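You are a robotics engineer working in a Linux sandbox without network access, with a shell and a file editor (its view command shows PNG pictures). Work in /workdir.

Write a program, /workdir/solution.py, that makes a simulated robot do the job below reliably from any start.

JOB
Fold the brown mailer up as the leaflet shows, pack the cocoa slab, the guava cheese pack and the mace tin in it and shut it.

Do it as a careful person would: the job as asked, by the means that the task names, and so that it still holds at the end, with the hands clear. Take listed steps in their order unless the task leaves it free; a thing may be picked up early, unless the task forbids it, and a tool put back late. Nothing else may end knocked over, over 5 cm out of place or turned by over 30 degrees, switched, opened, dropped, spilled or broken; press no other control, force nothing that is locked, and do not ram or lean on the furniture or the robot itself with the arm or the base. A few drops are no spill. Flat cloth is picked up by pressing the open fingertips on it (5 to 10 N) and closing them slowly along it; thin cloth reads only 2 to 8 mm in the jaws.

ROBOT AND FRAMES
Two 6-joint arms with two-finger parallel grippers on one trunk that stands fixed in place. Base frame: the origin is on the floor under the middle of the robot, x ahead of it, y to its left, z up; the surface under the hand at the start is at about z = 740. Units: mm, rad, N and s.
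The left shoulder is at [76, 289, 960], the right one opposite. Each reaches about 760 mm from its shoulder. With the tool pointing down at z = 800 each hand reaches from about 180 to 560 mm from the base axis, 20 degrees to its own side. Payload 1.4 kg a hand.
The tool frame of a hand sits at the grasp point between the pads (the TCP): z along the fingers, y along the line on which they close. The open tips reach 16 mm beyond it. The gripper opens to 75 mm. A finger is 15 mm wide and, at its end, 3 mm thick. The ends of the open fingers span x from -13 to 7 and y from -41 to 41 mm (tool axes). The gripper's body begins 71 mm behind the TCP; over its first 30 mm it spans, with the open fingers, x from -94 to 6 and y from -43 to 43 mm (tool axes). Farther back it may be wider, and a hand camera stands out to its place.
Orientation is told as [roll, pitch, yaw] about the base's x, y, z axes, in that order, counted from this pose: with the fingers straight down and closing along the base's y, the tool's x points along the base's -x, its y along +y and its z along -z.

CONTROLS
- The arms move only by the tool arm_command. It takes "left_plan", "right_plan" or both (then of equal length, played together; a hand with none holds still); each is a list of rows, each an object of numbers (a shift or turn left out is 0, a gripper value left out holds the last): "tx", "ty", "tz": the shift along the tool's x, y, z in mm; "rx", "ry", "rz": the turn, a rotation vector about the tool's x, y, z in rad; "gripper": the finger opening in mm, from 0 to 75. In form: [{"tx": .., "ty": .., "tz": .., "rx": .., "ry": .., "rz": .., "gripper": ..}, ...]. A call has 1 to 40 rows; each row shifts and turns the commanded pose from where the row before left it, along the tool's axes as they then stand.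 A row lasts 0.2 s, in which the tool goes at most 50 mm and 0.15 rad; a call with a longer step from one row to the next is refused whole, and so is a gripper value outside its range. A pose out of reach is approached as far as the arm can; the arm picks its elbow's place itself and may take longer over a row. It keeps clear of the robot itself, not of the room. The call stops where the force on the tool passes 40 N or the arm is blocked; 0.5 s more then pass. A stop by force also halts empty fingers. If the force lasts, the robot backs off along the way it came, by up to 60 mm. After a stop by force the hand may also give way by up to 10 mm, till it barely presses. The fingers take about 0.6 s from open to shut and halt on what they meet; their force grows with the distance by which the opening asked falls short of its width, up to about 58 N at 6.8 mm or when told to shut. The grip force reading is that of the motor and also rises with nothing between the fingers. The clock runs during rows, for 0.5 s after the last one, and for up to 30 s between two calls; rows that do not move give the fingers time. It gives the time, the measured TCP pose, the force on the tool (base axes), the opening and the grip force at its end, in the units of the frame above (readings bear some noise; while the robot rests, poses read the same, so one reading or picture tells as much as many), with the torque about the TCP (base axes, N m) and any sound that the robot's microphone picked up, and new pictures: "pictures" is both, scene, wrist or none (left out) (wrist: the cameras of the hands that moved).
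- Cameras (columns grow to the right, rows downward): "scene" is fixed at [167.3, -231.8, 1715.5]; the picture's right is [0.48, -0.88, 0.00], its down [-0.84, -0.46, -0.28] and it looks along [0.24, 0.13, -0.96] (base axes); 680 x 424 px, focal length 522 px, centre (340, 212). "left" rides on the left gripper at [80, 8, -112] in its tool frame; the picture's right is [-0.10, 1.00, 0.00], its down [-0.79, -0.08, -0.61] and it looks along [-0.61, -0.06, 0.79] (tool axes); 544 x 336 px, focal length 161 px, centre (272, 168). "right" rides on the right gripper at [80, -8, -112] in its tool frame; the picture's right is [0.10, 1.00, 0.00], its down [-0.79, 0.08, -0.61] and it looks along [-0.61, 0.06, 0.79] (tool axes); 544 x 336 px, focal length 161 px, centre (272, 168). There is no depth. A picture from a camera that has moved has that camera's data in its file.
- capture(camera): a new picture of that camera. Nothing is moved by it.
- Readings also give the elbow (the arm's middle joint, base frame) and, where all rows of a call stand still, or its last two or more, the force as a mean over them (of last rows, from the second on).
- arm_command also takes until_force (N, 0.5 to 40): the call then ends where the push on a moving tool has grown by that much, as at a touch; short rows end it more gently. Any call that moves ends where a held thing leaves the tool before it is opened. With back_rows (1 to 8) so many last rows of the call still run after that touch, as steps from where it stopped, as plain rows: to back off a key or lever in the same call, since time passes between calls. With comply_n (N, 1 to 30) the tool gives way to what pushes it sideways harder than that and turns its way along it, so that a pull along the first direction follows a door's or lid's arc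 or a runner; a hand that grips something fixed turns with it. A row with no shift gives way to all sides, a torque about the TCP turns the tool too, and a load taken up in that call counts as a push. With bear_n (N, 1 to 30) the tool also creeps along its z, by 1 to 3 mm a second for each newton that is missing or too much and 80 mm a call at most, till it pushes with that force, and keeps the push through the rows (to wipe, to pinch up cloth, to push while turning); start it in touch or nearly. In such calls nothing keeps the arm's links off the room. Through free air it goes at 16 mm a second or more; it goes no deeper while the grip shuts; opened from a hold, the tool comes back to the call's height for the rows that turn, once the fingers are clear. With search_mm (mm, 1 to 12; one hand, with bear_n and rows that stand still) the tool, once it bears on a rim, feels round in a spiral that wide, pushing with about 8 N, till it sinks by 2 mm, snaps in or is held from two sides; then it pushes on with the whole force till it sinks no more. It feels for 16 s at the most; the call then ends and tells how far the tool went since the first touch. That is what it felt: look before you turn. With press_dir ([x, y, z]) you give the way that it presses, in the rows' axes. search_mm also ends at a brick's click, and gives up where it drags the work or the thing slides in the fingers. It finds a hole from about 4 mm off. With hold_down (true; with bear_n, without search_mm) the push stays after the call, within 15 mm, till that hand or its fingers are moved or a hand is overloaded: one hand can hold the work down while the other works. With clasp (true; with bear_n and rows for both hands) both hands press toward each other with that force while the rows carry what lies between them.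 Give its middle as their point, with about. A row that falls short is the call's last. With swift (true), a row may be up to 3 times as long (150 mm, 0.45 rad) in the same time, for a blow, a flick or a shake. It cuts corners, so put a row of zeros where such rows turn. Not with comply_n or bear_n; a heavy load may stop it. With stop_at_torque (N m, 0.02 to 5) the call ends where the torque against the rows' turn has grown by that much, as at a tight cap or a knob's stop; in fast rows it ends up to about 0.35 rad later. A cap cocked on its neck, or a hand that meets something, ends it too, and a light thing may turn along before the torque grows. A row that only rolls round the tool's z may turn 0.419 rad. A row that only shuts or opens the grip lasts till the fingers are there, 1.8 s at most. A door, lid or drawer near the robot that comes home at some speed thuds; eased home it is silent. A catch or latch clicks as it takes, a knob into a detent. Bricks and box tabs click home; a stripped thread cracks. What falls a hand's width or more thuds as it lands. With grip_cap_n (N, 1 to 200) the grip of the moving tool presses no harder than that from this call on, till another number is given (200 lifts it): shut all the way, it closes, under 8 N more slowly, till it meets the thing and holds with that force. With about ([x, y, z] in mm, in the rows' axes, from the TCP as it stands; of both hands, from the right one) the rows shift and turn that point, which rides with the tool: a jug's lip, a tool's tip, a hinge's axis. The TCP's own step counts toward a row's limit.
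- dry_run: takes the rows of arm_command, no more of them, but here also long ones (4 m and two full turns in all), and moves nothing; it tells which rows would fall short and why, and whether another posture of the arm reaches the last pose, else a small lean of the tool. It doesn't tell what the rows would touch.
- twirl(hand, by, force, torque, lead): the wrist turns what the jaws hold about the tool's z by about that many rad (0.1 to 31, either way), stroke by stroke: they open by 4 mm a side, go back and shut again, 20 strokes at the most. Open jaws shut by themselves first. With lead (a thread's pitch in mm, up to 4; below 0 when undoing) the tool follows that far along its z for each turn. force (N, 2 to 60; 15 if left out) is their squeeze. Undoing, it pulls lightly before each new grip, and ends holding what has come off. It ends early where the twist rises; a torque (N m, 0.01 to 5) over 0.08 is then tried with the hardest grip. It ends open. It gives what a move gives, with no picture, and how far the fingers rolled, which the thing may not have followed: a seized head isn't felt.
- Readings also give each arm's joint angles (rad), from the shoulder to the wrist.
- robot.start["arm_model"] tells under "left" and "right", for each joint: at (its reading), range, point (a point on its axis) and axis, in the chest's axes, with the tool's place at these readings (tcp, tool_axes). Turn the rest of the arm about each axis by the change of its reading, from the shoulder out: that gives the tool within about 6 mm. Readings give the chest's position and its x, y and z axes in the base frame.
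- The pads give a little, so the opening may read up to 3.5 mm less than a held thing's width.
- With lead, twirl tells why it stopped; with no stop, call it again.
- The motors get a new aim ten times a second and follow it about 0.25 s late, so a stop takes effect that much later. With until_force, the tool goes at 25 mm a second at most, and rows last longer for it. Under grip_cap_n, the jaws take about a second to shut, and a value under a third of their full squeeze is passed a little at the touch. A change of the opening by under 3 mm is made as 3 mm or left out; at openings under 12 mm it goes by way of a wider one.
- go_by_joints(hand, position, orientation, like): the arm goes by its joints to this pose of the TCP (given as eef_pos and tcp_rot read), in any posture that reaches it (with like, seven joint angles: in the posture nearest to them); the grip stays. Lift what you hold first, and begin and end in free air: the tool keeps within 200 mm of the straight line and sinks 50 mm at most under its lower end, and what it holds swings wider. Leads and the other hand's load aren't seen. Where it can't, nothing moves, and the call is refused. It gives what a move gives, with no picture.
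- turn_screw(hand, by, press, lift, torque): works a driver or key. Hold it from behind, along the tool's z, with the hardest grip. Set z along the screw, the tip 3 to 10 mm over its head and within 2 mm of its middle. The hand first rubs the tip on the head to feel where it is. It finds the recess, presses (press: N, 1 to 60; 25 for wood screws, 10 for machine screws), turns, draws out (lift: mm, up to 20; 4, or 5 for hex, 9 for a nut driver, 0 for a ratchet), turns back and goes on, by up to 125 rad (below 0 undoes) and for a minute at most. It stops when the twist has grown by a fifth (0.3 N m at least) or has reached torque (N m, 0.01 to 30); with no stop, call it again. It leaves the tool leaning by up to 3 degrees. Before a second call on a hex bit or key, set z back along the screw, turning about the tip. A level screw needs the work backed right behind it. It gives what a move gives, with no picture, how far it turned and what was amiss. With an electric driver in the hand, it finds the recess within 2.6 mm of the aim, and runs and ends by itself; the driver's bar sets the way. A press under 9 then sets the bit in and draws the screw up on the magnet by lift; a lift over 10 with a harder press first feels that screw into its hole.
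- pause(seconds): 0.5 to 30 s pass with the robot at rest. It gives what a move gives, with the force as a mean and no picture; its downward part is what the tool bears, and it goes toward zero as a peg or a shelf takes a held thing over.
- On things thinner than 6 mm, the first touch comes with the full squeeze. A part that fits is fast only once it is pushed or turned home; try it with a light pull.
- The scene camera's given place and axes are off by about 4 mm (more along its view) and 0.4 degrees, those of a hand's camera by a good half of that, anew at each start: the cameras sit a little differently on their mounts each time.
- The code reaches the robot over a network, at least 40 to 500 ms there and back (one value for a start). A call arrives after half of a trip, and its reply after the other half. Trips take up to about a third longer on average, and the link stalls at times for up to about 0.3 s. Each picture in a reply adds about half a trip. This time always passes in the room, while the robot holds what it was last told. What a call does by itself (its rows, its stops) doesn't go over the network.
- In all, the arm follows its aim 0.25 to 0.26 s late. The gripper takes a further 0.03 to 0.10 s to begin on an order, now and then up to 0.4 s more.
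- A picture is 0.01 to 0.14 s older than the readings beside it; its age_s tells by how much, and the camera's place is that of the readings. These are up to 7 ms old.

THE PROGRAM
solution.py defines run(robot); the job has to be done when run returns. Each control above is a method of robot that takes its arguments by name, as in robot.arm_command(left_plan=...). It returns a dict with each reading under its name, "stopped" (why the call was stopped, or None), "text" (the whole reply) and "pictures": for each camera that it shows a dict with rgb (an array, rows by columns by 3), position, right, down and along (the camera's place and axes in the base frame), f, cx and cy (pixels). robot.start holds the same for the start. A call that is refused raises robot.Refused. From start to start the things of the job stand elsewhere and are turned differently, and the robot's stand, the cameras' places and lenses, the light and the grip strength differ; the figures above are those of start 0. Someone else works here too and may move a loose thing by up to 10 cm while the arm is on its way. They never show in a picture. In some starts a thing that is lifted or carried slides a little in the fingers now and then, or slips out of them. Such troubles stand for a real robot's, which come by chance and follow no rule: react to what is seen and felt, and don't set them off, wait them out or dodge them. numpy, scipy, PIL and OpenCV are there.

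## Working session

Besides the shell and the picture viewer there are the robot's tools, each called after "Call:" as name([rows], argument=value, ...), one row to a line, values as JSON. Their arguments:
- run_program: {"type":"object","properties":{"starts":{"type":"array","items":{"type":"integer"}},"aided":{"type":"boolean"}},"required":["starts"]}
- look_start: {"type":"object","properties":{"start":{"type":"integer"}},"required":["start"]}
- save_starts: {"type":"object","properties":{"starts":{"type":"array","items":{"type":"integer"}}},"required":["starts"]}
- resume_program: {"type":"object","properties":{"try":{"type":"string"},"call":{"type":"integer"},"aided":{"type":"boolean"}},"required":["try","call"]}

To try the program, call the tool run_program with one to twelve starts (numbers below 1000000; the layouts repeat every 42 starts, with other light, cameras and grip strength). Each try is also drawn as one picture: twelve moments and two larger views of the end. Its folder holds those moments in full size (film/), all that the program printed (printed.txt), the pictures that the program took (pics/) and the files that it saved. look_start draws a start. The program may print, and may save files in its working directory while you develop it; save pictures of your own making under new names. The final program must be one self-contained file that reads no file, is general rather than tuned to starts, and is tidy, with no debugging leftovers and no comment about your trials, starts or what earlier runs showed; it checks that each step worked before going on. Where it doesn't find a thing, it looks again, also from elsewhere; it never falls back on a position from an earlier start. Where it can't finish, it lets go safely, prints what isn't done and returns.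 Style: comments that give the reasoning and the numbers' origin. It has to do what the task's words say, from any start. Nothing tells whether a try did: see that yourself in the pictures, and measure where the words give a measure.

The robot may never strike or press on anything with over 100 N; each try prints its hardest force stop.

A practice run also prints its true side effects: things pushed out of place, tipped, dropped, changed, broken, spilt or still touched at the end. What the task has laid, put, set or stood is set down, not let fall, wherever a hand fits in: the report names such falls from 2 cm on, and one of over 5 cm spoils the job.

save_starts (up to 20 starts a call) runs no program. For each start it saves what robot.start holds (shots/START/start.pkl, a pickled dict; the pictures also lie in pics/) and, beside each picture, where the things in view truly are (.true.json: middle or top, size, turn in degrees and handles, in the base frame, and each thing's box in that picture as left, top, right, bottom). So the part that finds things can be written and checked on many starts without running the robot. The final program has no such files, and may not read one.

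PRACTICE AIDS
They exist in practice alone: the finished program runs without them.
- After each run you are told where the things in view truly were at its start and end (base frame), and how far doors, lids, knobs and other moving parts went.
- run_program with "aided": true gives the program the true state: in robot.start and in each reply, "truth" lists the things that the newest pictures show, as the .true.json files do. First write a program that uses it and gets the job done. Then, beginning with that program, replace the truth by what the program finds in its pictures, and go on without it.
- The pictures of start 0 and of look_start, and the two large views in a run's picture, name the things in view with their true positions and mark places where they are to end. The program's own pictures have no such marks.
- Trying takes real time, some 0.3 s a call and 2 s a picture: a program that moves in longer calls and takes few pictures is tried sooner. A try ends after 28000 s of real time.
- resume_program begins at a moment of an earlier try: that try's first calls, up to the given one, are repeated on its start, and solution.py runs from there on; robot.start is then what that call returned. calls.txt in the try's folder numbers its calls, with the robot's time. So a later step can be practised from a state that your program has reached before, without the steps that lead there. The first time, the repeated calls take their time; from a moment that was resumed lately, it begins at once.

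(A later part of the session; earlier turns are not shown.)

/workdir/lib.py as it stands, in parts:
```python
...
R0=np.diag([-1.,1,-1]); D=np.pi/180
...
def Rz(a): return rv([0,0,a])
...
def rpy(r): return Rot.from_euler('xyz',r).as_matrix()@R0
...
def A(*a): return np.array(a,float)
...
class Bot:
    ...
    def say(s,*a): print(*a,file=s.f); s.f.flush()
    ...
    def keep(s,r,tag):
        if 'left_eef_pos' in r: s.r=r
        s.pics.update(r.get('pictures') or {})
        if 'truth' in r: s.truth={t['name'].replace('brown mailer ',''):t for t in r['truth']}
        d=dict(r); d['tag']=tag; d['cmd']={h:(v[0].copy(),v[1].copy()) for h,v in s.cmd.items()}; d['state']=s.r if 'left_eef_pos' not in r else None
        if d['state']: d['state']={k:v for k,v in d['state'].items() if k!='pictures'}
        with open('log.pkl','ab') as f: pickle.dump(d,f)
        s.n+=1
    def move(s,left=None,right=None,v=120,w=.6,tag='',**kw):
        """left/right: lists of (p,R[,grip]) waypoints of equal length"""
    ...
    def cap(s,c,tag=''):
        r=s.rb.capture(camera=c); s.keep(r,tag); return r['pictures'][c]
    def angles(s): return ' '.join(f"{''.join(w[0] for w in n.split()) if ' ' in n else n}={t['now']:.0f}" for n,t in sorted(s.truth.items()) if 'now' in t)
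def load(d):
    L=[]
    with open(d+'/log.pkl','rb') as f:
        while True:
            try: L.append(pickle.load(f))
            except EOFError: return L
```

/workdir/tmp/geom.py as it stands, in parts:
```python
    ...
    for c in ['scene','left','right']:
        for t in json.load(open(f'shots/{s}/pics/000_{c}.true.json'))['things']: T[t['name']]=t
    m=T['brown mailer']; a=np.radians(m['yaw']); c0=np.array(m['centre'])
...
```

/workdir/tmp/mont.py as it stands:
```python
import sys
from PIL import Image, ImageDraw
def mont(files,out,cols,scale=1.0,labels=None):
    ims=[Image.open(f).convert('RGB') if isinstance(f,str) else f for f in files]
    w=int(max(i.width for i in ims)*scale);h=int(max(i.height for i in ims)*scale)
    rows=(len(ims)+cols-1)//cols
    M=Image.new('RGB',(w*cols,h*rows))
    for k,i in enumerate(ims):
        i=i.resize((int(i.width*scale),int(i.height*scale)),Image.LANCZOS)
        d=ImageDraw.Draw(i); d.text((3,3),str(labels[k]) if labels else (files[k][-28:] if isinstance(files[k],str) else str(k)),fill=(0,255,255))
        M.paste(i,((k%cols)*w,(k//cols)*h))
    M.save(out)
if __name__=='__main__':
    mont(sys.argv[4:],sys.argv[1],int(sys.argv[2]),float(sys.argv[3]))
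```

Call:
run_program(starts=[4], aided=true)

```text
start 4: the program ran to its end; ended at 11 s after 10 calls; force stops 0; side effects: none; picture: runs/006_start4/film.png
truly, at the start (base frame, mm): brown mailer middle [426.0, -34.0, 741.0], turned -170.0 degrees; cocoa slab middle [237.0, 364.0, 748.0], turned -80.0 degrees; brown mailer inside top [427.0, -38.0, 743.0], turned -170.0 degrees; guava cheese pack middle [218.0, 274.0, 748.0], turned -3.0 degrees; mace tin middle [353.0, -364.0, 748.0], turned -51.0 degrees; brown mailer front wall middle [411.0, 48.0, 741.0], turned to 0.0 degrees (shut 90.0, open 0.0); brown mailer right front ear middle [311.0, 29.0, 741.0], turned to -0.0 degrees (shut 90.0, open 0.0); brown mailer left front ear middle [513.0, 65.0, 741.0], turned to -0.0 degrees (shut 90.0, open 0.0); brown mailer right outer wall middle [312.0, -54.0, 741.0], turned to -0.0 degrees (shut 90.0, open 0.0); brown mailer tuck flap middle [469.0, -275.0, 741.0], turned to -0.0 degrees (shut 90.0, open 0.0); brown mailer right wall top middle [276.0, -60.0, 741.0], turned to -0.0 degrees (shut 90.0, open 0.0); brown mailer right inner wall middle [242.0, -66.0, 741.0], turned to -0.0 degrees (shut 90.0, open 0.0); brown mailer left outer wall middle [540.0, -14.0, 741.0], turned to -0.0 degrees (shut 90.0, open 0.0); brown mailer right lid wing middle [360.0, -214.0, 741.0], turned to 0.0 degrees (shut 90.0, open 0.0); brown mailer left wall top middle [576.0, -8.0, 741.0], turned to -0.0 degrees (shut 90.0, open 0.0); brown mailer back wall middle [441.0, -117.0, 741.0], turned to -0.0 degrees (shut 90.0, open 0.0)
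truly, at the end (base frame, mm): brown mailer middle [426.0, -34.0, 741.0], turned -170.0 degrees; cocoa slab middle [237.0, 364.0, 748.0], turned -80.0 degrees; brown mailer inside top [427.0, -38.0, 743.0], turned -170.0 degrees; guava cheese pack middle [218.0, 274.0, 748.0], turned -3.0 degrees; mace tin middle [353.0, -364.0, 748.0], turned -51.0 degrees; brown mailer front wall middle [411.0, 48.0, 741.0], turned to 0.0 degrees (shut 90.0, open 0.0); brown mailer right front ear middle [311.0, 29.0, 741.0], turned to -0.0 degrees (shut 90.0, open 0.0); brown mailer right outer wall middle [312.0, -54.0, 741.0], turned to -0.0 degrees (shut 90.0, open 0.0); brown mailer left front ear middle [513.0, 65.0, 741.0], turned to -0.0 degrees (shut 90.0, open 0.0); brown mailer right wall top middle [276.0, -60.0, 741.0], turned to -0.0 degrees (shut 90.0, open 0.0); brown mailer left outer wall middle [540.0, -14.0, 741.0], turned to -0.0 degrees (shut 90.0, open 0.0); brown mailer back wall middle [441.0, -117.0, 741.0], turned to -0.0 degrees (shut 90.0, open 0.0); brown mailer right inner wall middle [242.0, -66.0, 741.0], turned to -0.0 degrees (shut 90.0, open 0.0); brown mailer right back ear middle [339.0, -133.0, 741.0], turned to 0.0 degrees (shut 90.0, open 0.0); brown mailer left wall top middle [576.0, -8.0, 741.0], turned to -0.0 degrees (shut 90.0, open 0.0); brown mailer left back ear middle [541.0, -97.0, 741.0], turned to 0.0 degrees (shut 90.0, open 0.0)
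truly, parts that move: brown mailer front wall turns from 90 (shut) to 0 (open) degrees: 0 at the start, 0 to 0 on the way, 0 at the end; brown mailer right front ear turns from 90 (shut) to 0 (open) degrees: -0 at the start, -0 to -0 on the way, -0 at the end; brown mailer left front ear turns from 90 (shut) to 0 (open) degrees: -0 at the start, -0 to -0 on the way, -0 at the end; brown mailer right outer wall turns from 90 (shut) to 0 (open) degrees: -0 at the start, -0 to -0 on the way, -0 at the end; brown mailer tuck flap turns from 90 (shut) to 0 (open) degrees: -0 at the start, -0 to -0 on the way, -0 at the end; brown mailer right wall top turns from 90 (shut) to 0 (open) degrees: -0 at the start, -0 to -0 on the way, -0 at the end; brown mailer right inner wall turns from 90 (shut) to 0 (open) degrees: -0 at the start, -0 to -0 on the way, -0 at the end; brown mailer left outer wall turns from 90 (shut) to 0 (open) degrees: -0 at the start, -0 to -0 on the way, -0 at the end
```

```bash
cd /workdir; cat runs/006_start4/log.txt; ls runs/006_start4/pics/*.png; python3 tmp/mont.py tmp/m.png 3 1.2 $(ls runs/006_start4/pics/*_right.png | tail -4) $(ls runs/006_start4/pics/*_left.png | tail -2)
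```

```text
#1 t=3.6  l: p=[420.8, 130.6, 930.7] e=[-0.8, -0.6, -0.7] F=[-6.4, 3.5, -2.3] g=74.9 r: p=[330.0, -62.7, 961.1] e=[0.0, 2.7, -1.1] F=[0.7, -1.4, -0.5] g=74.9  
#2 t=5.0  l: p=[386.0, 41.6, 871.6] e=[-1.0, 3.4, -1.6] F=[0.5, -0.3, 0.2] g=0.0  
#5 t=6.4  l: p=[385.3, 41.7, 870.8] e=[-0.3, 3.3, -0.8] F=[-0.8, 1.5, 0.0] g=74.9  
#7 t=9.4  l: p=[384.2, 44.3, 867.4] e=[0.8, 0.7, 2.6] F=[5.0, -3.0, -0.4] g=74.9  
#9 t=10.7  l: p=[382.7, 45.9, 867.4] e=[2.3, -0.9, 2.6] F=[-3.3, 2.8, -0.5] g=0.0  
runs/006_start4/pics/000_left.png
runs/006_start4/pics/000_right.png
runs/006_start4/pics/000_scene.png
runs/006_start4/pics/001_left.png
runs/006_start4/pics/001_right.png
runs/006_start4/pics/001_scene.png
runs/006_start4/pics/003_right.png
runs/006_start4/pics/004_left.png
runs/006_start4/pics/006_right.png
runs/006_start4/pics/009_right.png
runs/006_start4/pics/011_right.png
```

View /workdir/tmp/m.png

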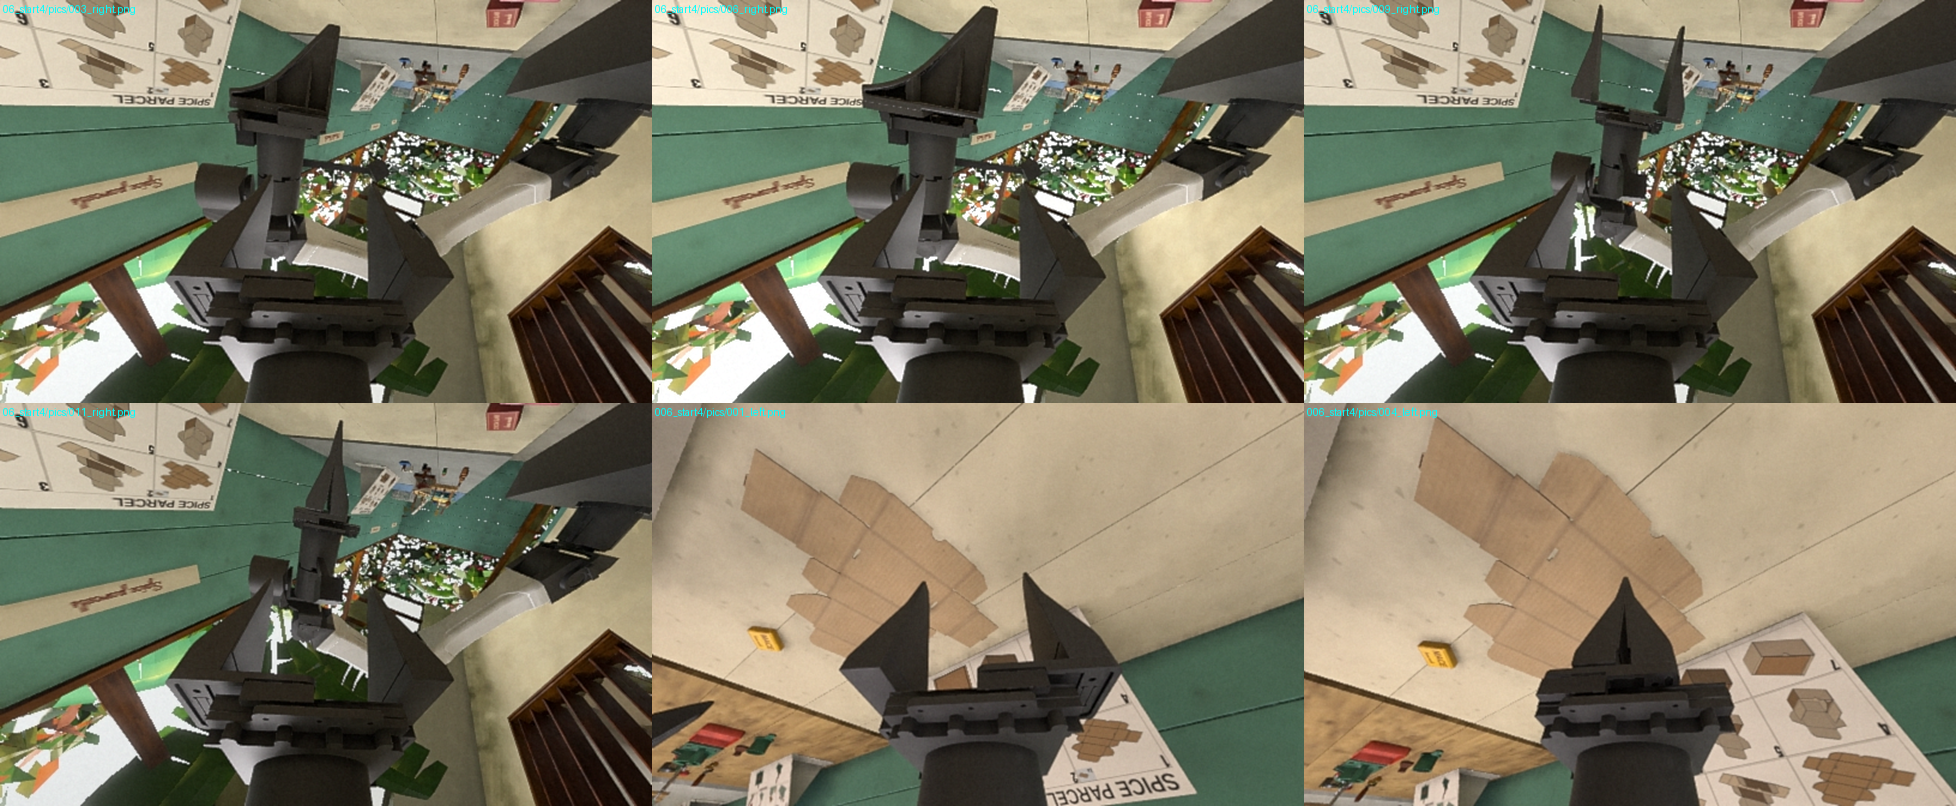

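```bash
cd /workdir; cat > tmp/prof.py <<'E'
import sys; sys.path.insert(0,'/workdir')
from lib import *
import cv2
L=load('runs/006_start4')
def rect(d,plane,off):
    pic=d['pictures']['right']; st=d['state']; p=np.array(st['left_eef_pos']); R=rpy(st['left_tcp_rot'])
    s=4; a=np.arange(-130,130,1/s); z=np.arange(-200,40,1/s)
    AA,Z=np.meshgrid(a,z)
    P=np.stack([AA,AA*0+off,Z],-1) if plane=='xz' else np.stack([AA*0+off,AA,Z],-1)
    W=P@R.T+p-pic['position']
    x=W@pic['right']/(W@pic['along'])*pic['f']+pic['cx']; y=W@pic['down']/(W@pic['along'])*pic['f']+pic['cy']
    im=cv2.remap(pic['rgb'],(x-.5).astype('f4'),(y-.5).astype('f4'),cv2.INTER_CUBIC)
    im=(255*(im/255.)**.6).astype('u1')
    for v in range(-120,130,20):
        cv2.line(im,((v+130)*s,0),((v+130)*s,960),(0,255,255),1); cv2.putText(im,str(v),((v+130)*s,12),0,.4,(255,0,0))
    for v in range(-200,40,20):
        cv2.line(im,(0,(v+200)*s),(1040,(v+200)*s),(0,255,255),1); cv2.putText(im,str(v),(0,(v+200)*s),0,.4,(255,0,0))
    return im
cv2.imwrite('tmp/a.png',np.hstack([rect(L[3],'xz',0),rect(L[10],'yz',0)])[...,::-1])
E
python3 tmp/prof.py
```

```text
(no output)
```

View /workdir/tmp/a.png

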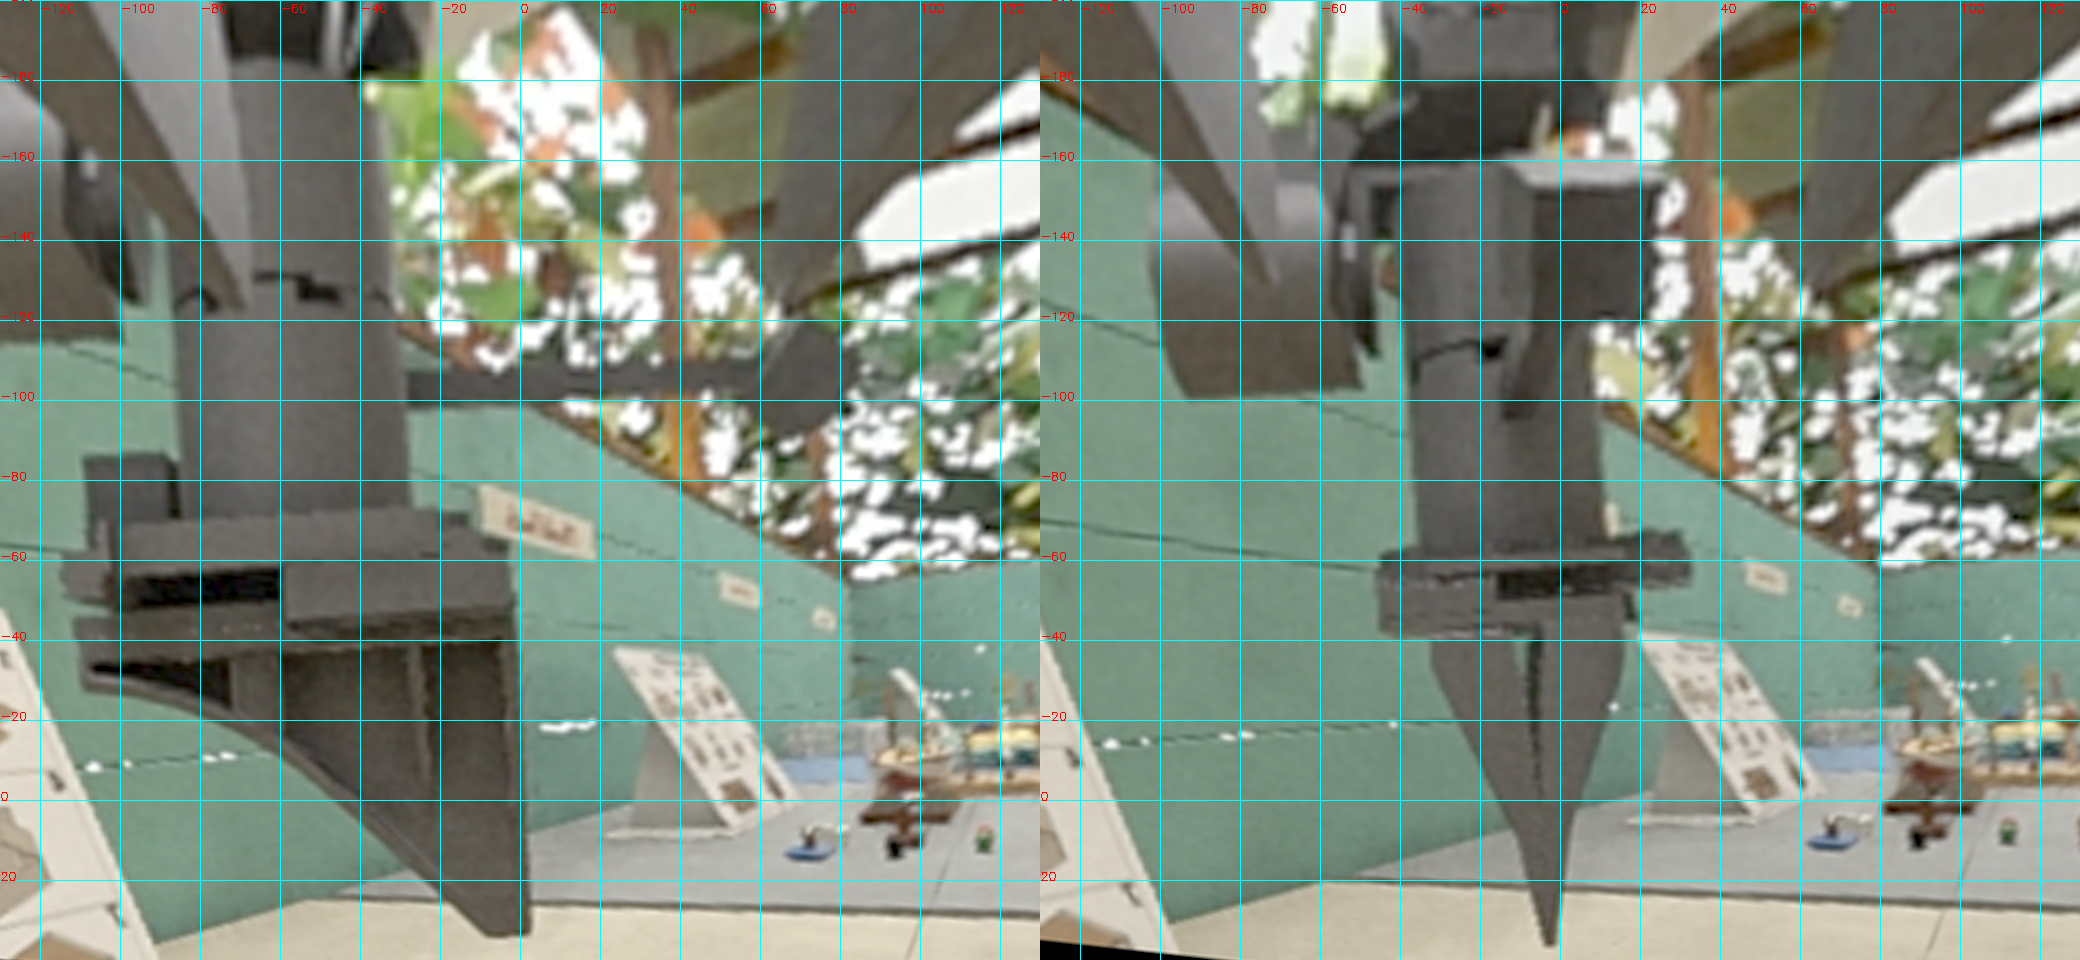

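```bash
cd /workdir
cat > tmp/ortho.py <<'E'
import sys; sys.path.insert(0,'/workdir')
from lib import *
import cv2, json
S=2; U,V=np.meshgrid(np.arange(-240,240,1/S)+.5/S,np.arange(-140,300,1/S)+.5/S)
def ortho(s):
    d=pickle.load(open(f'shots/{s}/start.pkl','rb')); pic=d['pictures']['scene']
    T={t['name']:t for c in['scene','left','right'] for t in json.load(open(f'shots/{s}/pics/000_{c}.true.json'))['things']}
    m=T['brown mailer']; P=np.stack([U,V,U*0+1.5],-1)@Rz(m['yaw']*D).T+m['centre']
    W=P-pic['position']
    x=W@pic['right']/(W@pic['along'])*pic['f']+pic['cx']; y=W@pic['down']/(W@pic['along'])*pic['f']+pic['cy']
    return cv2.remap(pic['rgb'],(x-.5).astype('f4'),(y-.5).astype('f4'),cv2.INTER_CUBIC)
def feat(im):
    l=np.log(im.astype('f4')+5); return cv2.GaussianBlur(l[...,0]-l[...,1]*.5-l[...,2]*.5,(0,0),2)
ref=ortho(4); acc=[]
for s in [4,7,9,35,29,14,36,34,40,1,27]:
    im=ortho(s); ok=(im.max(-1)>95)&(im.min(-1)<175)
    ok=cv2.erode(ok.astype('u1'),np.ones((25,25)))
    H=np.eye(3,dtype='f4')
    for sg in(31,9):
        _,H=cv2.findTransformECC(feat(ref),feat(im),H,cv2.MOTION_HOMOGRAPHY,(3,100,1e-6),ok,sg)
    w=cv2.warpPerspective(im,H,im.shape[1::-1],flags=cv2.INTER_LINEAR+cv2.WARP_INVERSE_MAP).astype('f4')
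    w*=ref[250:310,450:510].mean((0,1))/w[250:310,450:510].mean((0,1))
    acc.append(w)
m=np.median(acc,0)
np.save('tmp/ortho.npy',m)
im=cv2.resize(np.clip((m-90)*2.2,0,255).astype('u1'),None,fx=1.5,fy=1.5,interpolation=cv2.INTER_CUBIC)[::-1].copy()
for v in range(-240,240,20):
    cv2.line(im,((v+240)*3,0),((v+240)*3,2000),(0,255,255),1); cv2.putText(im,str(v),((v+240)*3,12),0,.4,(255,0,0))
for v in range(-140,300,20):
    cv2.line(im,(0,(300-v)*3),(2040,(300-v)*3),(0,255,255),1); cv2.putText(im,str(v),(0,(300-v)*3),0,.4,(255,0,0))
cv2.imwrite('tmp/a.png',im[...,::-1])
E
python3 tmp/ortho.py
```

```text
(no output)
```

View /workdir/tmp/a.png

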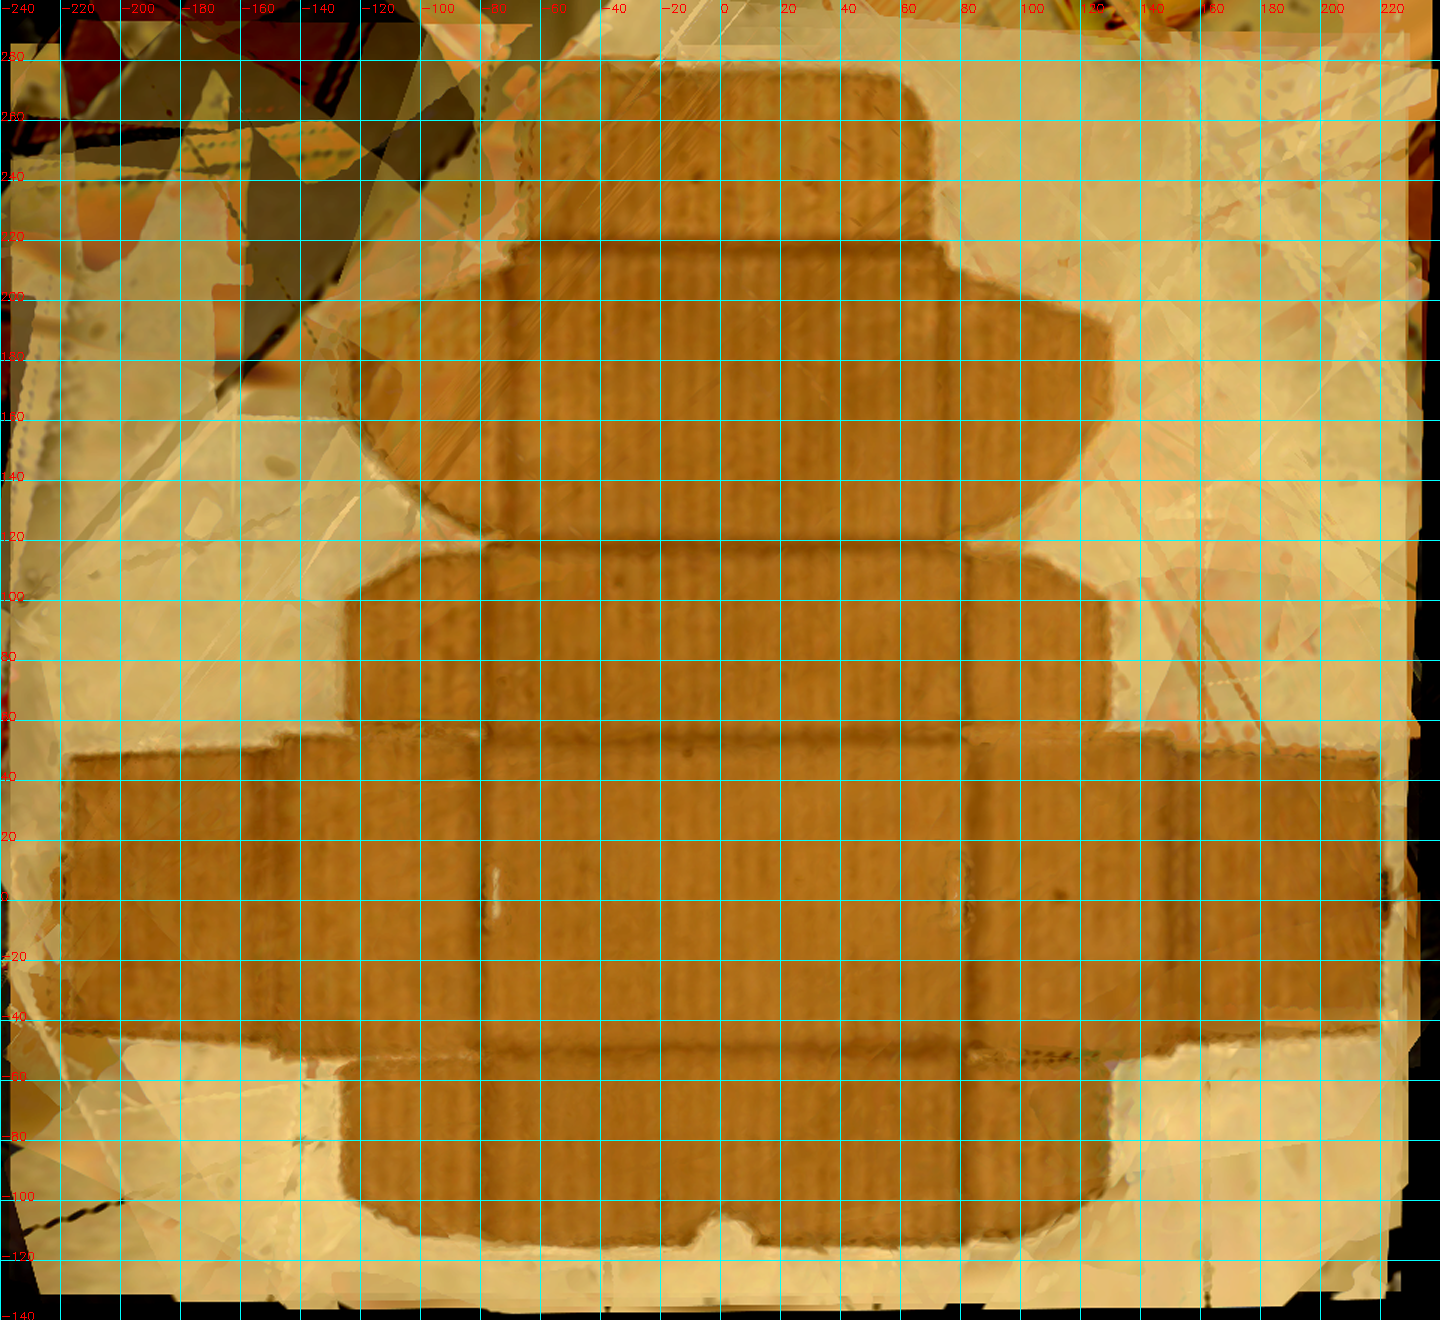

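```bash
cd /workdir
cat > solution.py <<'E'
import sys; sys.path.insert(0,'/workdir')
from lib import *
def run(robot):
    b=Bot(robot); m=b.truth['brown mailer']; B=Rz(m['yaw']*D); c=A(*m['centre'][:2],740)
    W=lambda u,v,z: c+B@A(u,v,z+16)
    yaw=m['yaw']*D+90*D
    RL=Rz(yaw)@R0; RR=Rz(yaw)@R0
    b.move(left=(W(-50,0,80),RL,0),right=(W(240,0,80),RR,0),v=150,pictures='both')
    b.move(left=(W(-50,0,20),RL,0),right=(W(240,0,20),RR,0),v=150,pictures='wrist')
    for z in range(14,-14,-3): b.move(left=(W(-50,0,z),RL),right=(W(240,0,max(z,-4)),RR),tag=f'down {z}')
    b.cap('left');b.cap('right')
    for u in range(236,205,-4):
        b.move(right=(W(u,0,-4),RR),tag=f'in {u}'); b.say(b.angles(),b.truth['brown mailer']['centre'])
    b.cap('right'); b.cap('scene')
    for a in range(5,61,5):
        b.move(right=(W(83+125*np.cos(a*D),0,125*np.sin(a*D)-4),RR),tag=f'arc {a}',v=40); b.say(b.angles(),b.truth['brown mailer']['centre'])
        if a%20==0: b.cap('right')
    b.cap('scene')
E
```

```text
(no output)
```

Call:
run_program(starts=[0], aided=true)

```text
start 0: the program ran to its end; ended at 31 s after 40 calls; force stops 0; side effects: spice mailer is still touched; picture: runs/007_start0/film.png
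truly, at the start (base frame, mm): brown mailer middle [368.0, -138.0, 741.0], turned -95.0 degrees; cocoa slab middle [374.0, 203.0, 748.0], turned 108.0 degrees; brown mailer inside top [372.0, -138.0, 743.0], turned -95.0 degrees; guava cheese pack middle [599.0, 133.0, 748.0], turned -77.0 degrees; mace tin middle [545.0, -402.0, 748.0], turned 166.0 degrees; brown mailer right outer wall middle [357.0, -253.0, 741.0], turned to -0.0 degrees (shut 90.0, open 0.0); brown mailer right wall top middle [354.0, -289.0, 741.0], turned to -0.0 degrees (shut 90.0, open 0.0); brown mailer right back ear middle [441.0, -247.0, 741.0], turned to 0.0 degrees (shut 90.0, open 0.0); brown mailer left inner wall middle [384.0, 48.0, 741.0], turned to -0.0 degrees (shut 90.0, open 0.0); brown mailer right front ear middle [276.0, -233.0, 741.0], turned to -0.0 degrees (shut 90.0, open 0.0); brown mailer left wall top middle [381.0, 13.0, 741.0], turned to -0.0 degrees (shut 90.0, open 0.0); brown mailer right inner wall middle [351.0, -324.0, 741.0], turned to -0.0 degrees (shut 90.0, open 0.0); brown mailer back wall middle [451.0, -145.0, 741.0], turned to -0.0 degrees (shut 90.0, open 0.0); brown mailer left front ear middle [295.0, -28.0, 741.0], turned to -0.0 degrees (shut 90.0, open 0.0); brown mailer left outer wall middle [378.0, -22.0, 741.0], turned to -0.0 degrees (shut 90.0, open 0.0); brown mailer front wall middle [284.0, -130.0, 741.0], turned to 0.0 degrees (shut 90.0, open 0.0)
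truly, at the end (base frame, mm): brown mailer middle [367.0, -137.0, 741.0], turned -96.0 degrees; cocoa slab middle [374.0, 203.0, 748.0], turned 108.0 degrees; brown mailer inside top [371.0, -137.0, 743.0], turned -96.0 degrees; guava cheese pack middle [599.0, 133.0, 748.0], turned -77.0 degrees; mace tin middle [545.0, -402.0, 748.0], turned 166.0 degrees; brown mailer left outer wall middle [379.0, -21.0, 742.0], turned to 0.0 degrees (shut 90.0, open 0.0); brown mailer left front ear middle [296.0, -26.0, 742.0], turned to 0.0 degrees (shut 90.0, open 0.0); brown mailer left wall top middle [383.0, 14.0, 742.0], turned to 0.0 degrees (shut 90.0, open 0.0); brown mailer left back ear middle [460.0, -43.0, 742.0], turned to 0.0 degrees (shut 90.0, open 0.0); brown mailer front wall middle [284.0, -128.0, 742.0], turned to 0.0 degrees (shut 90.0, open 0.0); brown mailer back wall middle [451.0, -145.0, 741.0], turned to -0.0 degrees (shut 90.0, open 0.0); brown mailer right wall top middle [352.0, -288.0, 742.0], turned to 0.7 degrees (shut 90.0, open 0.0); brown mailer right inner wall middle [349.0, -323.0, 742.0], turned to 0.8 degrees (shut 90.0, open 0.0); brown mailer right outer wall middle [356.0, -252.0, 741.0], turned to -0.0 degrees (shut 90.0, open 0.0); brown mailer left inner wall middle [386.0, 49.0, 742.0], turned to -0.0 degrees (shut 90.0, open 0.0); brown mailer right back ear middle [439.0, -247.0, 742.0], turned to 0.0 degrees (shut 90.0, open 0.0)
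truly, parts that move: brown mailer right outer wall turns from 90 (shut) to 0 (open) degrees: -0 at the start, -0 to 3.7 on the way, -0 at the end; brown mailer right wall top turns from 90 (shut) to 0 (open) degrees: -0 at the start, -0 to 2.9 on the way, 0.7 at the end; brown mailer right back ear turns from 90 (shut) to 0 (open) degrees: 0 at the start, 0 to 0 on the way, 0 at the end; brown mailer left inner wall turns from 90 (shut) to 0 (open) degrees: -0 at the start, -0 to -0 on the way, -0 at the end; brown mailer right front ear turns from 90 (shut) to 0 (open) degrees: -0 at the start, -0 to -0 on the way, 0 at the end; brown mailer left wall top turns from 90 (shut) to 0 (open) degrees: -0 at the start, -0 to -0 on the way, 0 at the end; brown mailer right inner wall turns from 90 (shut) to 0 (open) degrees: -0 at the start, -0 to 2.7 on the way, 0.8 at the end; brown mailer back wall turns from 90 (shut) to 0 (open) degrees: -0 at the start, -0 to -0 on the way, -0 at the end
```

```bash
cd /workdir; d=$(ls -d runs/* | tail -1); cut -c1-200 $d/log.txt; python3 tmp/mont.py tmp/m.png 3 1.1 $(ls $d/pics/*.png | tail -9)
```

```text
#1 t=2.4  l: p=[372.1, -80.5, 844.3] e=[0.3, -7.7, -8.3] F=[-1.9, 3.7, 1.9] g=0.0 r: p=[348.1, -375.8, 839.0] e=[-1.0, -1.3, -3.0] F=[-0.4, 0.2, 1.0] g=0.0  
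#2 t=3.5  l: p=[370.1, -81.0, 785.2] e=[2.3, -7.2, -9.2] F=[-0.9, 1.5, 1.5] g=0.0 r: p=[348.2, -376.7, 777.6] e=[-1.1, -0.4, -1.6] F=[0.7, 0.9, 1.2] g=0.0  
#3 t=4.5 down 14 l: p=[372.2, -81.1, 777.8] e=[0.2, -7.1, -7.8] F=[4.0, -4.7, 1.1] g=0.0 r: p=[349.2, -376.6, 771.9] e=[-2.1, -0.5, -1.9] F=[-0.2, 0.2, 1.4] g=0.0  
#4 t=5.2 down 11 l: p=[371.0, -81.4, 773.7] e=[1.4, -6.8, -6.7] F=[3.1, -2.7, -0.5] g=0.0 r: p=[348.4, -376.8, 769.4] e=[-1.3, -0.3, -2.4] F=[-0.3, 0.1, 1.3] g=0.0  
#5 t=6.0 down 8 l: p=[371.3, -81.4, 771.0] e=[1.1, -6.8, -7.0] F=[0.5, -0.4, 1.1] g=0.0 r: p=[348.9, -377.0, 766.5] e=[-1.8, -0.1, -2.5] F=[-0.2, 0.5, -0.1] g=0.0  
#6 t=6.8 down 5 l: p=[371.2, -81.2, 767.8] e=[1.2, -7.0, -6.8] F=[0.5, 0.2, 0.5] g=0.0 r: p=[349.2, -376.8, 763.8] e=[-2.1, -0.3, -2.8] F=[-0.2, 0.6, 1.0] g=0.0  
#7 t=7.7 down 2 l: p=[370.6, -82.1, 764.9] e=[1.8, -6.1, -6.9] F=[6.6, -6.4, -0.5] g=0.0 r: p=[349.9, -376.6, 760.5] e=[-2.8, -0.5, -2.5] F=[0.0, 0.0, 0.3] g=0.0  
#8 t=8.7 down -1 l: p=[371.0, -80.9, 763.0] e=[1.4, -7.3, -8.0] F=[4.8, -5.0, 0.4] g=0.0 r: p=[348.7, -376.8, 757.1] e=[-1.6, -0.3, -2.1] F=[0.3, -0.2, 2.2] g=0.0  
#9 t=9.6 down -4 l: p=[370.6, -81.1, 762.4] e=[1.8, -7.1, -10.4] F=[-0.6, 0.8, -0.5] g=0.0 r: p=[348.6, -376.5, 755.9] e=[-1.5, -0.6, -3.9] F=[0.1, 0.2, 3.0] g=0.0  
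#10 t=10.3 down -7 l: p=[370.6, -81.0, 762.2] e=[1.8, -7.2, -13.2] F=[1.7, -0.6, 3.5] g=0.0 r: p=[348.6, -376.6, 756.0] e=[-1.5, -0.5, -4.0] F=[0.0, 0.5, 2.6] g=0.0  
#11 t=11.2 down -10 l: p=[370.1, -81.5, 762.0] e=[2.3, -6.7, -16.0] F=[1.7, -0.1, 3.2] g=0.0 r: p=[348.6, -376.6, 756.0] e=[-1.5, -0.5, -4.0] F=[0.3, 0.5, 2.2] g=0.0  
#12 t=11.9 down -13 l: p=[370.4, -81.2, 762.0] e=[2.0, -7.0, -19.0] F=[-2.5, 3.6, 5.2] g=0.0 r: p=[348.6, -376.6, 756.0] e=[-1.5, -0.5, -4.0] F=[0.1, 0.5, 2.3] g=0.0  
#15 t=13.1 in 236 r: p=[349.0, -375.4, 756.2] e=[-1.6, 2.3, -4.2] F=[0.6, -0.6, 3.7] g=0.0  
bw=-0 fw=0 lbe=0 lfe=0 liw=-0 low=0 lwt=-0 rbe=0 rfe=0 riw=-0 row=-0 rwt=-0 [368.0, -138.0, 741.0]
#16 t=13.8 in 232 r: p=[349.7, -372.1, 756.0] e=[-1.9, 3.0, -4.0] F=[0.4, -0.6, -0.2] g=0.0  
bw=-0 fw=0 lbe=0 lfe=0 liw=-0 low=0 lwt=-0 rbe=0 rfe=0 riw=-0 row=-0 rwt=-0 [368.0, -138.0, 741.0]
#17 t=14.6 in 228 r: p=[349.9, -371.2, 756.2] e=[-1.8, 6.1, -4.2] F=[0.5, -1.4, 1.6] g=0.0  
bw=-0 fw=0 lbe=0 lfe=0 liw=-0 low=0 lwt=-0 rbe=0 rfe=0 riw=0 row=-0 rwt=-0 [368.0, -138.0, 741.0]
#18 t=15.4 in 224 r: p=[350.6, -367.1, 756.0] e=[-2.1, 6.0, -4.0] F=[0.0, -1.4, 2.8] g=0.0  
bw=-0 fw=0 lbe=0 lfe=0 liw=-0 low=0 lwt=-0 rbe=0 rfe=0 riw=-0 row=0 rwt=-0 [368.0, -138.0, 741.0]
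#19 t=16.2 in 220 r: p=[351.4, -363.5, 756.1] e=[-2.6, 6.3, -4.1] F=[-0.7, -1.3, 2.1] g=0.0  
bw=-0 fw=0 lbe=0 lfe=0 liw=-0 low=0 lwt=-0 rbe=0 rfe=0 riw=-0 row=0 rwt=-0 [368.0, -138.0, 741.0]
#20 t=17.0 in 216 r: p=[351.4, -363.3, 756.1] e=[-2.2, 10.1, -4.1] F=[0.4, -3.3, 4.0] g=0.0  
bw=-0 fw=0 lbe=0 lfe=0 liw=-0 low=0 lwt=-0 rbe=0 rfe=0 riw=-0 row=0 rwt=-0 [368.0, -138.0, 741.0]
#21 t=17.8 in 212 r: p=[351.6, -362.5, 756.2] e=[-2.1, 13.3, -4.2] F=[0.6, -3.9, 1.3] g=0.0  
bw=-0 fw=0 lbe=0 lfe=0 liw=-0 low=0 lwt=-0 rbe=0 rfe=0 riw=-0 row=0 rwt=-0 [368.0, -138.0, 741.0]
#22 t=18.6 in 208 r: p=[352.8, -357.3, 756.2] e=[-2.9, 12.1, -4.2] F=[0.4, -1.8, 2.2] g=0.0  
bw=-0 fw=0 lbe=0 lfe=0 liw=-0 low=0 lwt=-0 rbe=0 rfe=0 riw=-0 row=0 rwt=-0 [368.0, -138.0, 741.0]
#25 t=19.9 arc 5 r: p=[352.6, -355.3, 762.3] e=[-2.7, 10.6, 0.6] F=[2.1, -2.2, -0.9] g=0.0  
bw=-0 fw=0 lbe=0 lfe=0 liw=-0 low=0 lwt=-0 rbe=0 rfe=0 riw=1 row=2 rwt=1 [368.0, -138.0, 741.0]
#26 t=20.9 arc 10 r: p=[351.3, -353.8, 771.9] e=[-1.3, 10.5, 1.8] F=[-0.9, -1.4, -1.9] g=0.0  
bw=-0 fw=0 lbe=0 lfe=0 liw=-0 low=0 lwt=0 rbe=0 rfe=0 riw=3 row=4 rwt=3 [367.0, -137.0, 742.0]
#27 t=21.9 arc 15 r: p=[348.3, -343.2, 781.6] e=[1.9, 2.2, 2.8] F=[-0.6, -0.7, -0.4] g=0.0  
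bw=-0 fw=0 lbe=0 lfe=0 liw=-0 low=0 lwt=0 rbe=0 rfe=0 riw=1 row=0 rwt=1 [367.0, -137.0, 742.0]
#28 t=22.9 arc 20 r: p=[348.8, -340.7, 792.3] e=[1.7, 3.0, 2.5] F=[0.7, -0.7, -0.6] g=0.0  
bw=-0 fw=0 lbe=0 lfe=0 liw=-0 low=0 lwt=0 rbe=0 rfe=0 riw=1 row=-0 rwt=1 [367.0, -137.0, 741.0]
#30 t=24.0 arc 25 r: p=[349.6, -336.5, 802.5] e=[1.3, 3.0, 2.3] F=[-0.2, 0.6, -0.1] g=0.0  
bw=-0 fw=0 lbe=0 lfe=0 liw=-0 low=0 lwt=0 rbe=0 rfe=0 riw=1 row=-0 rwt=1 [367.0, -137.0, 741.0]
#31 t=25.1 arc 30 r: p=[349.7, -331.2, 811.9] e=[1.6, 2.7, 2.6] F=[1.8, -1.1, -1.8] g=0.0  
bw=-0 fw=0 lbe=0 lfe=0 liw=-0 low=0 lwt=0 rbe=0 rfe=0 riw=1 row=-0 rwt=1 [367.0, -137.0, 741.0]
#32 t=26.1 arc 35 r: p=[350.6, -325.7, 821.1] e=[1.2, 3.0, 2.6] F=[-0.1, 0.3, -1.8] g=0.0  
bw=-0 fw=0 lbe=0 lfe=0 liw=-0 low=0 lwt=0 rbe=0 rfe=0 riw=1 row=-0 rwt=1 [367.0, -137.0, 741.0]
#33 t=27.0 arc 40 r: p=[351.1, -319.2, 829.1] e=[1.3, 3.1, 3.2] F=[-0.3, 0.0, -0.6] g=0.0  
bw=-0 fw=0 lbe=0 lfe=0 liw=-0 low=0 lwt=0 rbe=0 rfe=0 riw=1 row=-0 rwt=1 [367.0, -137.0, 741.0]
#35 t=28.2 arc 45 r: p=[351.7, -311.4, 837.5] e=[1.4, 2.7, 2.9] F=[0.6, -0.8, -1.3] g=0.0  
bw=-0 fw=0 lbe=0 lfe=0 liw=-0 low=0 lwt=0 rbe=0 rfe=0 riw=1 row=-0 rwt=1 [367.0, -137.0, 741.0]
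#36 t=29.2 arc 50 r: p=[352.1, -303.7, 845.0] e=[1.7, 3.0, 2.8] F=[1.4, 0.0, -0.9] g=0.0  
bw=-0 fw=0 lbe=0 lfe=0 liw=-0 low=0 lwt=0 rbe=0 rfe=0 riw=1 row=-0 rwt=1 [367.0, -137.0, 741.0]
#37 t=30.2 arc 55 r: p=[353.7, -295.0, 851.3] e=[0.8, 2.9, 3.1] F=[-0.5, -0.4, -1.5] g=0.0  
bw=-0 fw=0 lbe=0 lfe=0 liw=-0 low=0 lwt=0 rbe=0 rfe=0 riw=1 row=-0 rwt=1 [367.0, -137.0, 741.0]
#38 t=31.1 arc 60 r: p=[354.2, -285.7, 857.6] e=[1.1, 2.8, 2.7] F=[0.2, -0.7, -1.2] g=0.0  
bw=-0 fw=0 lbe=0 lfe=0 liw=-0 low=0 lwt=0 rbe=0 rfe=0 riw=1 row=-0 rwt=1 [367.0, -137.0, 741.0]
```

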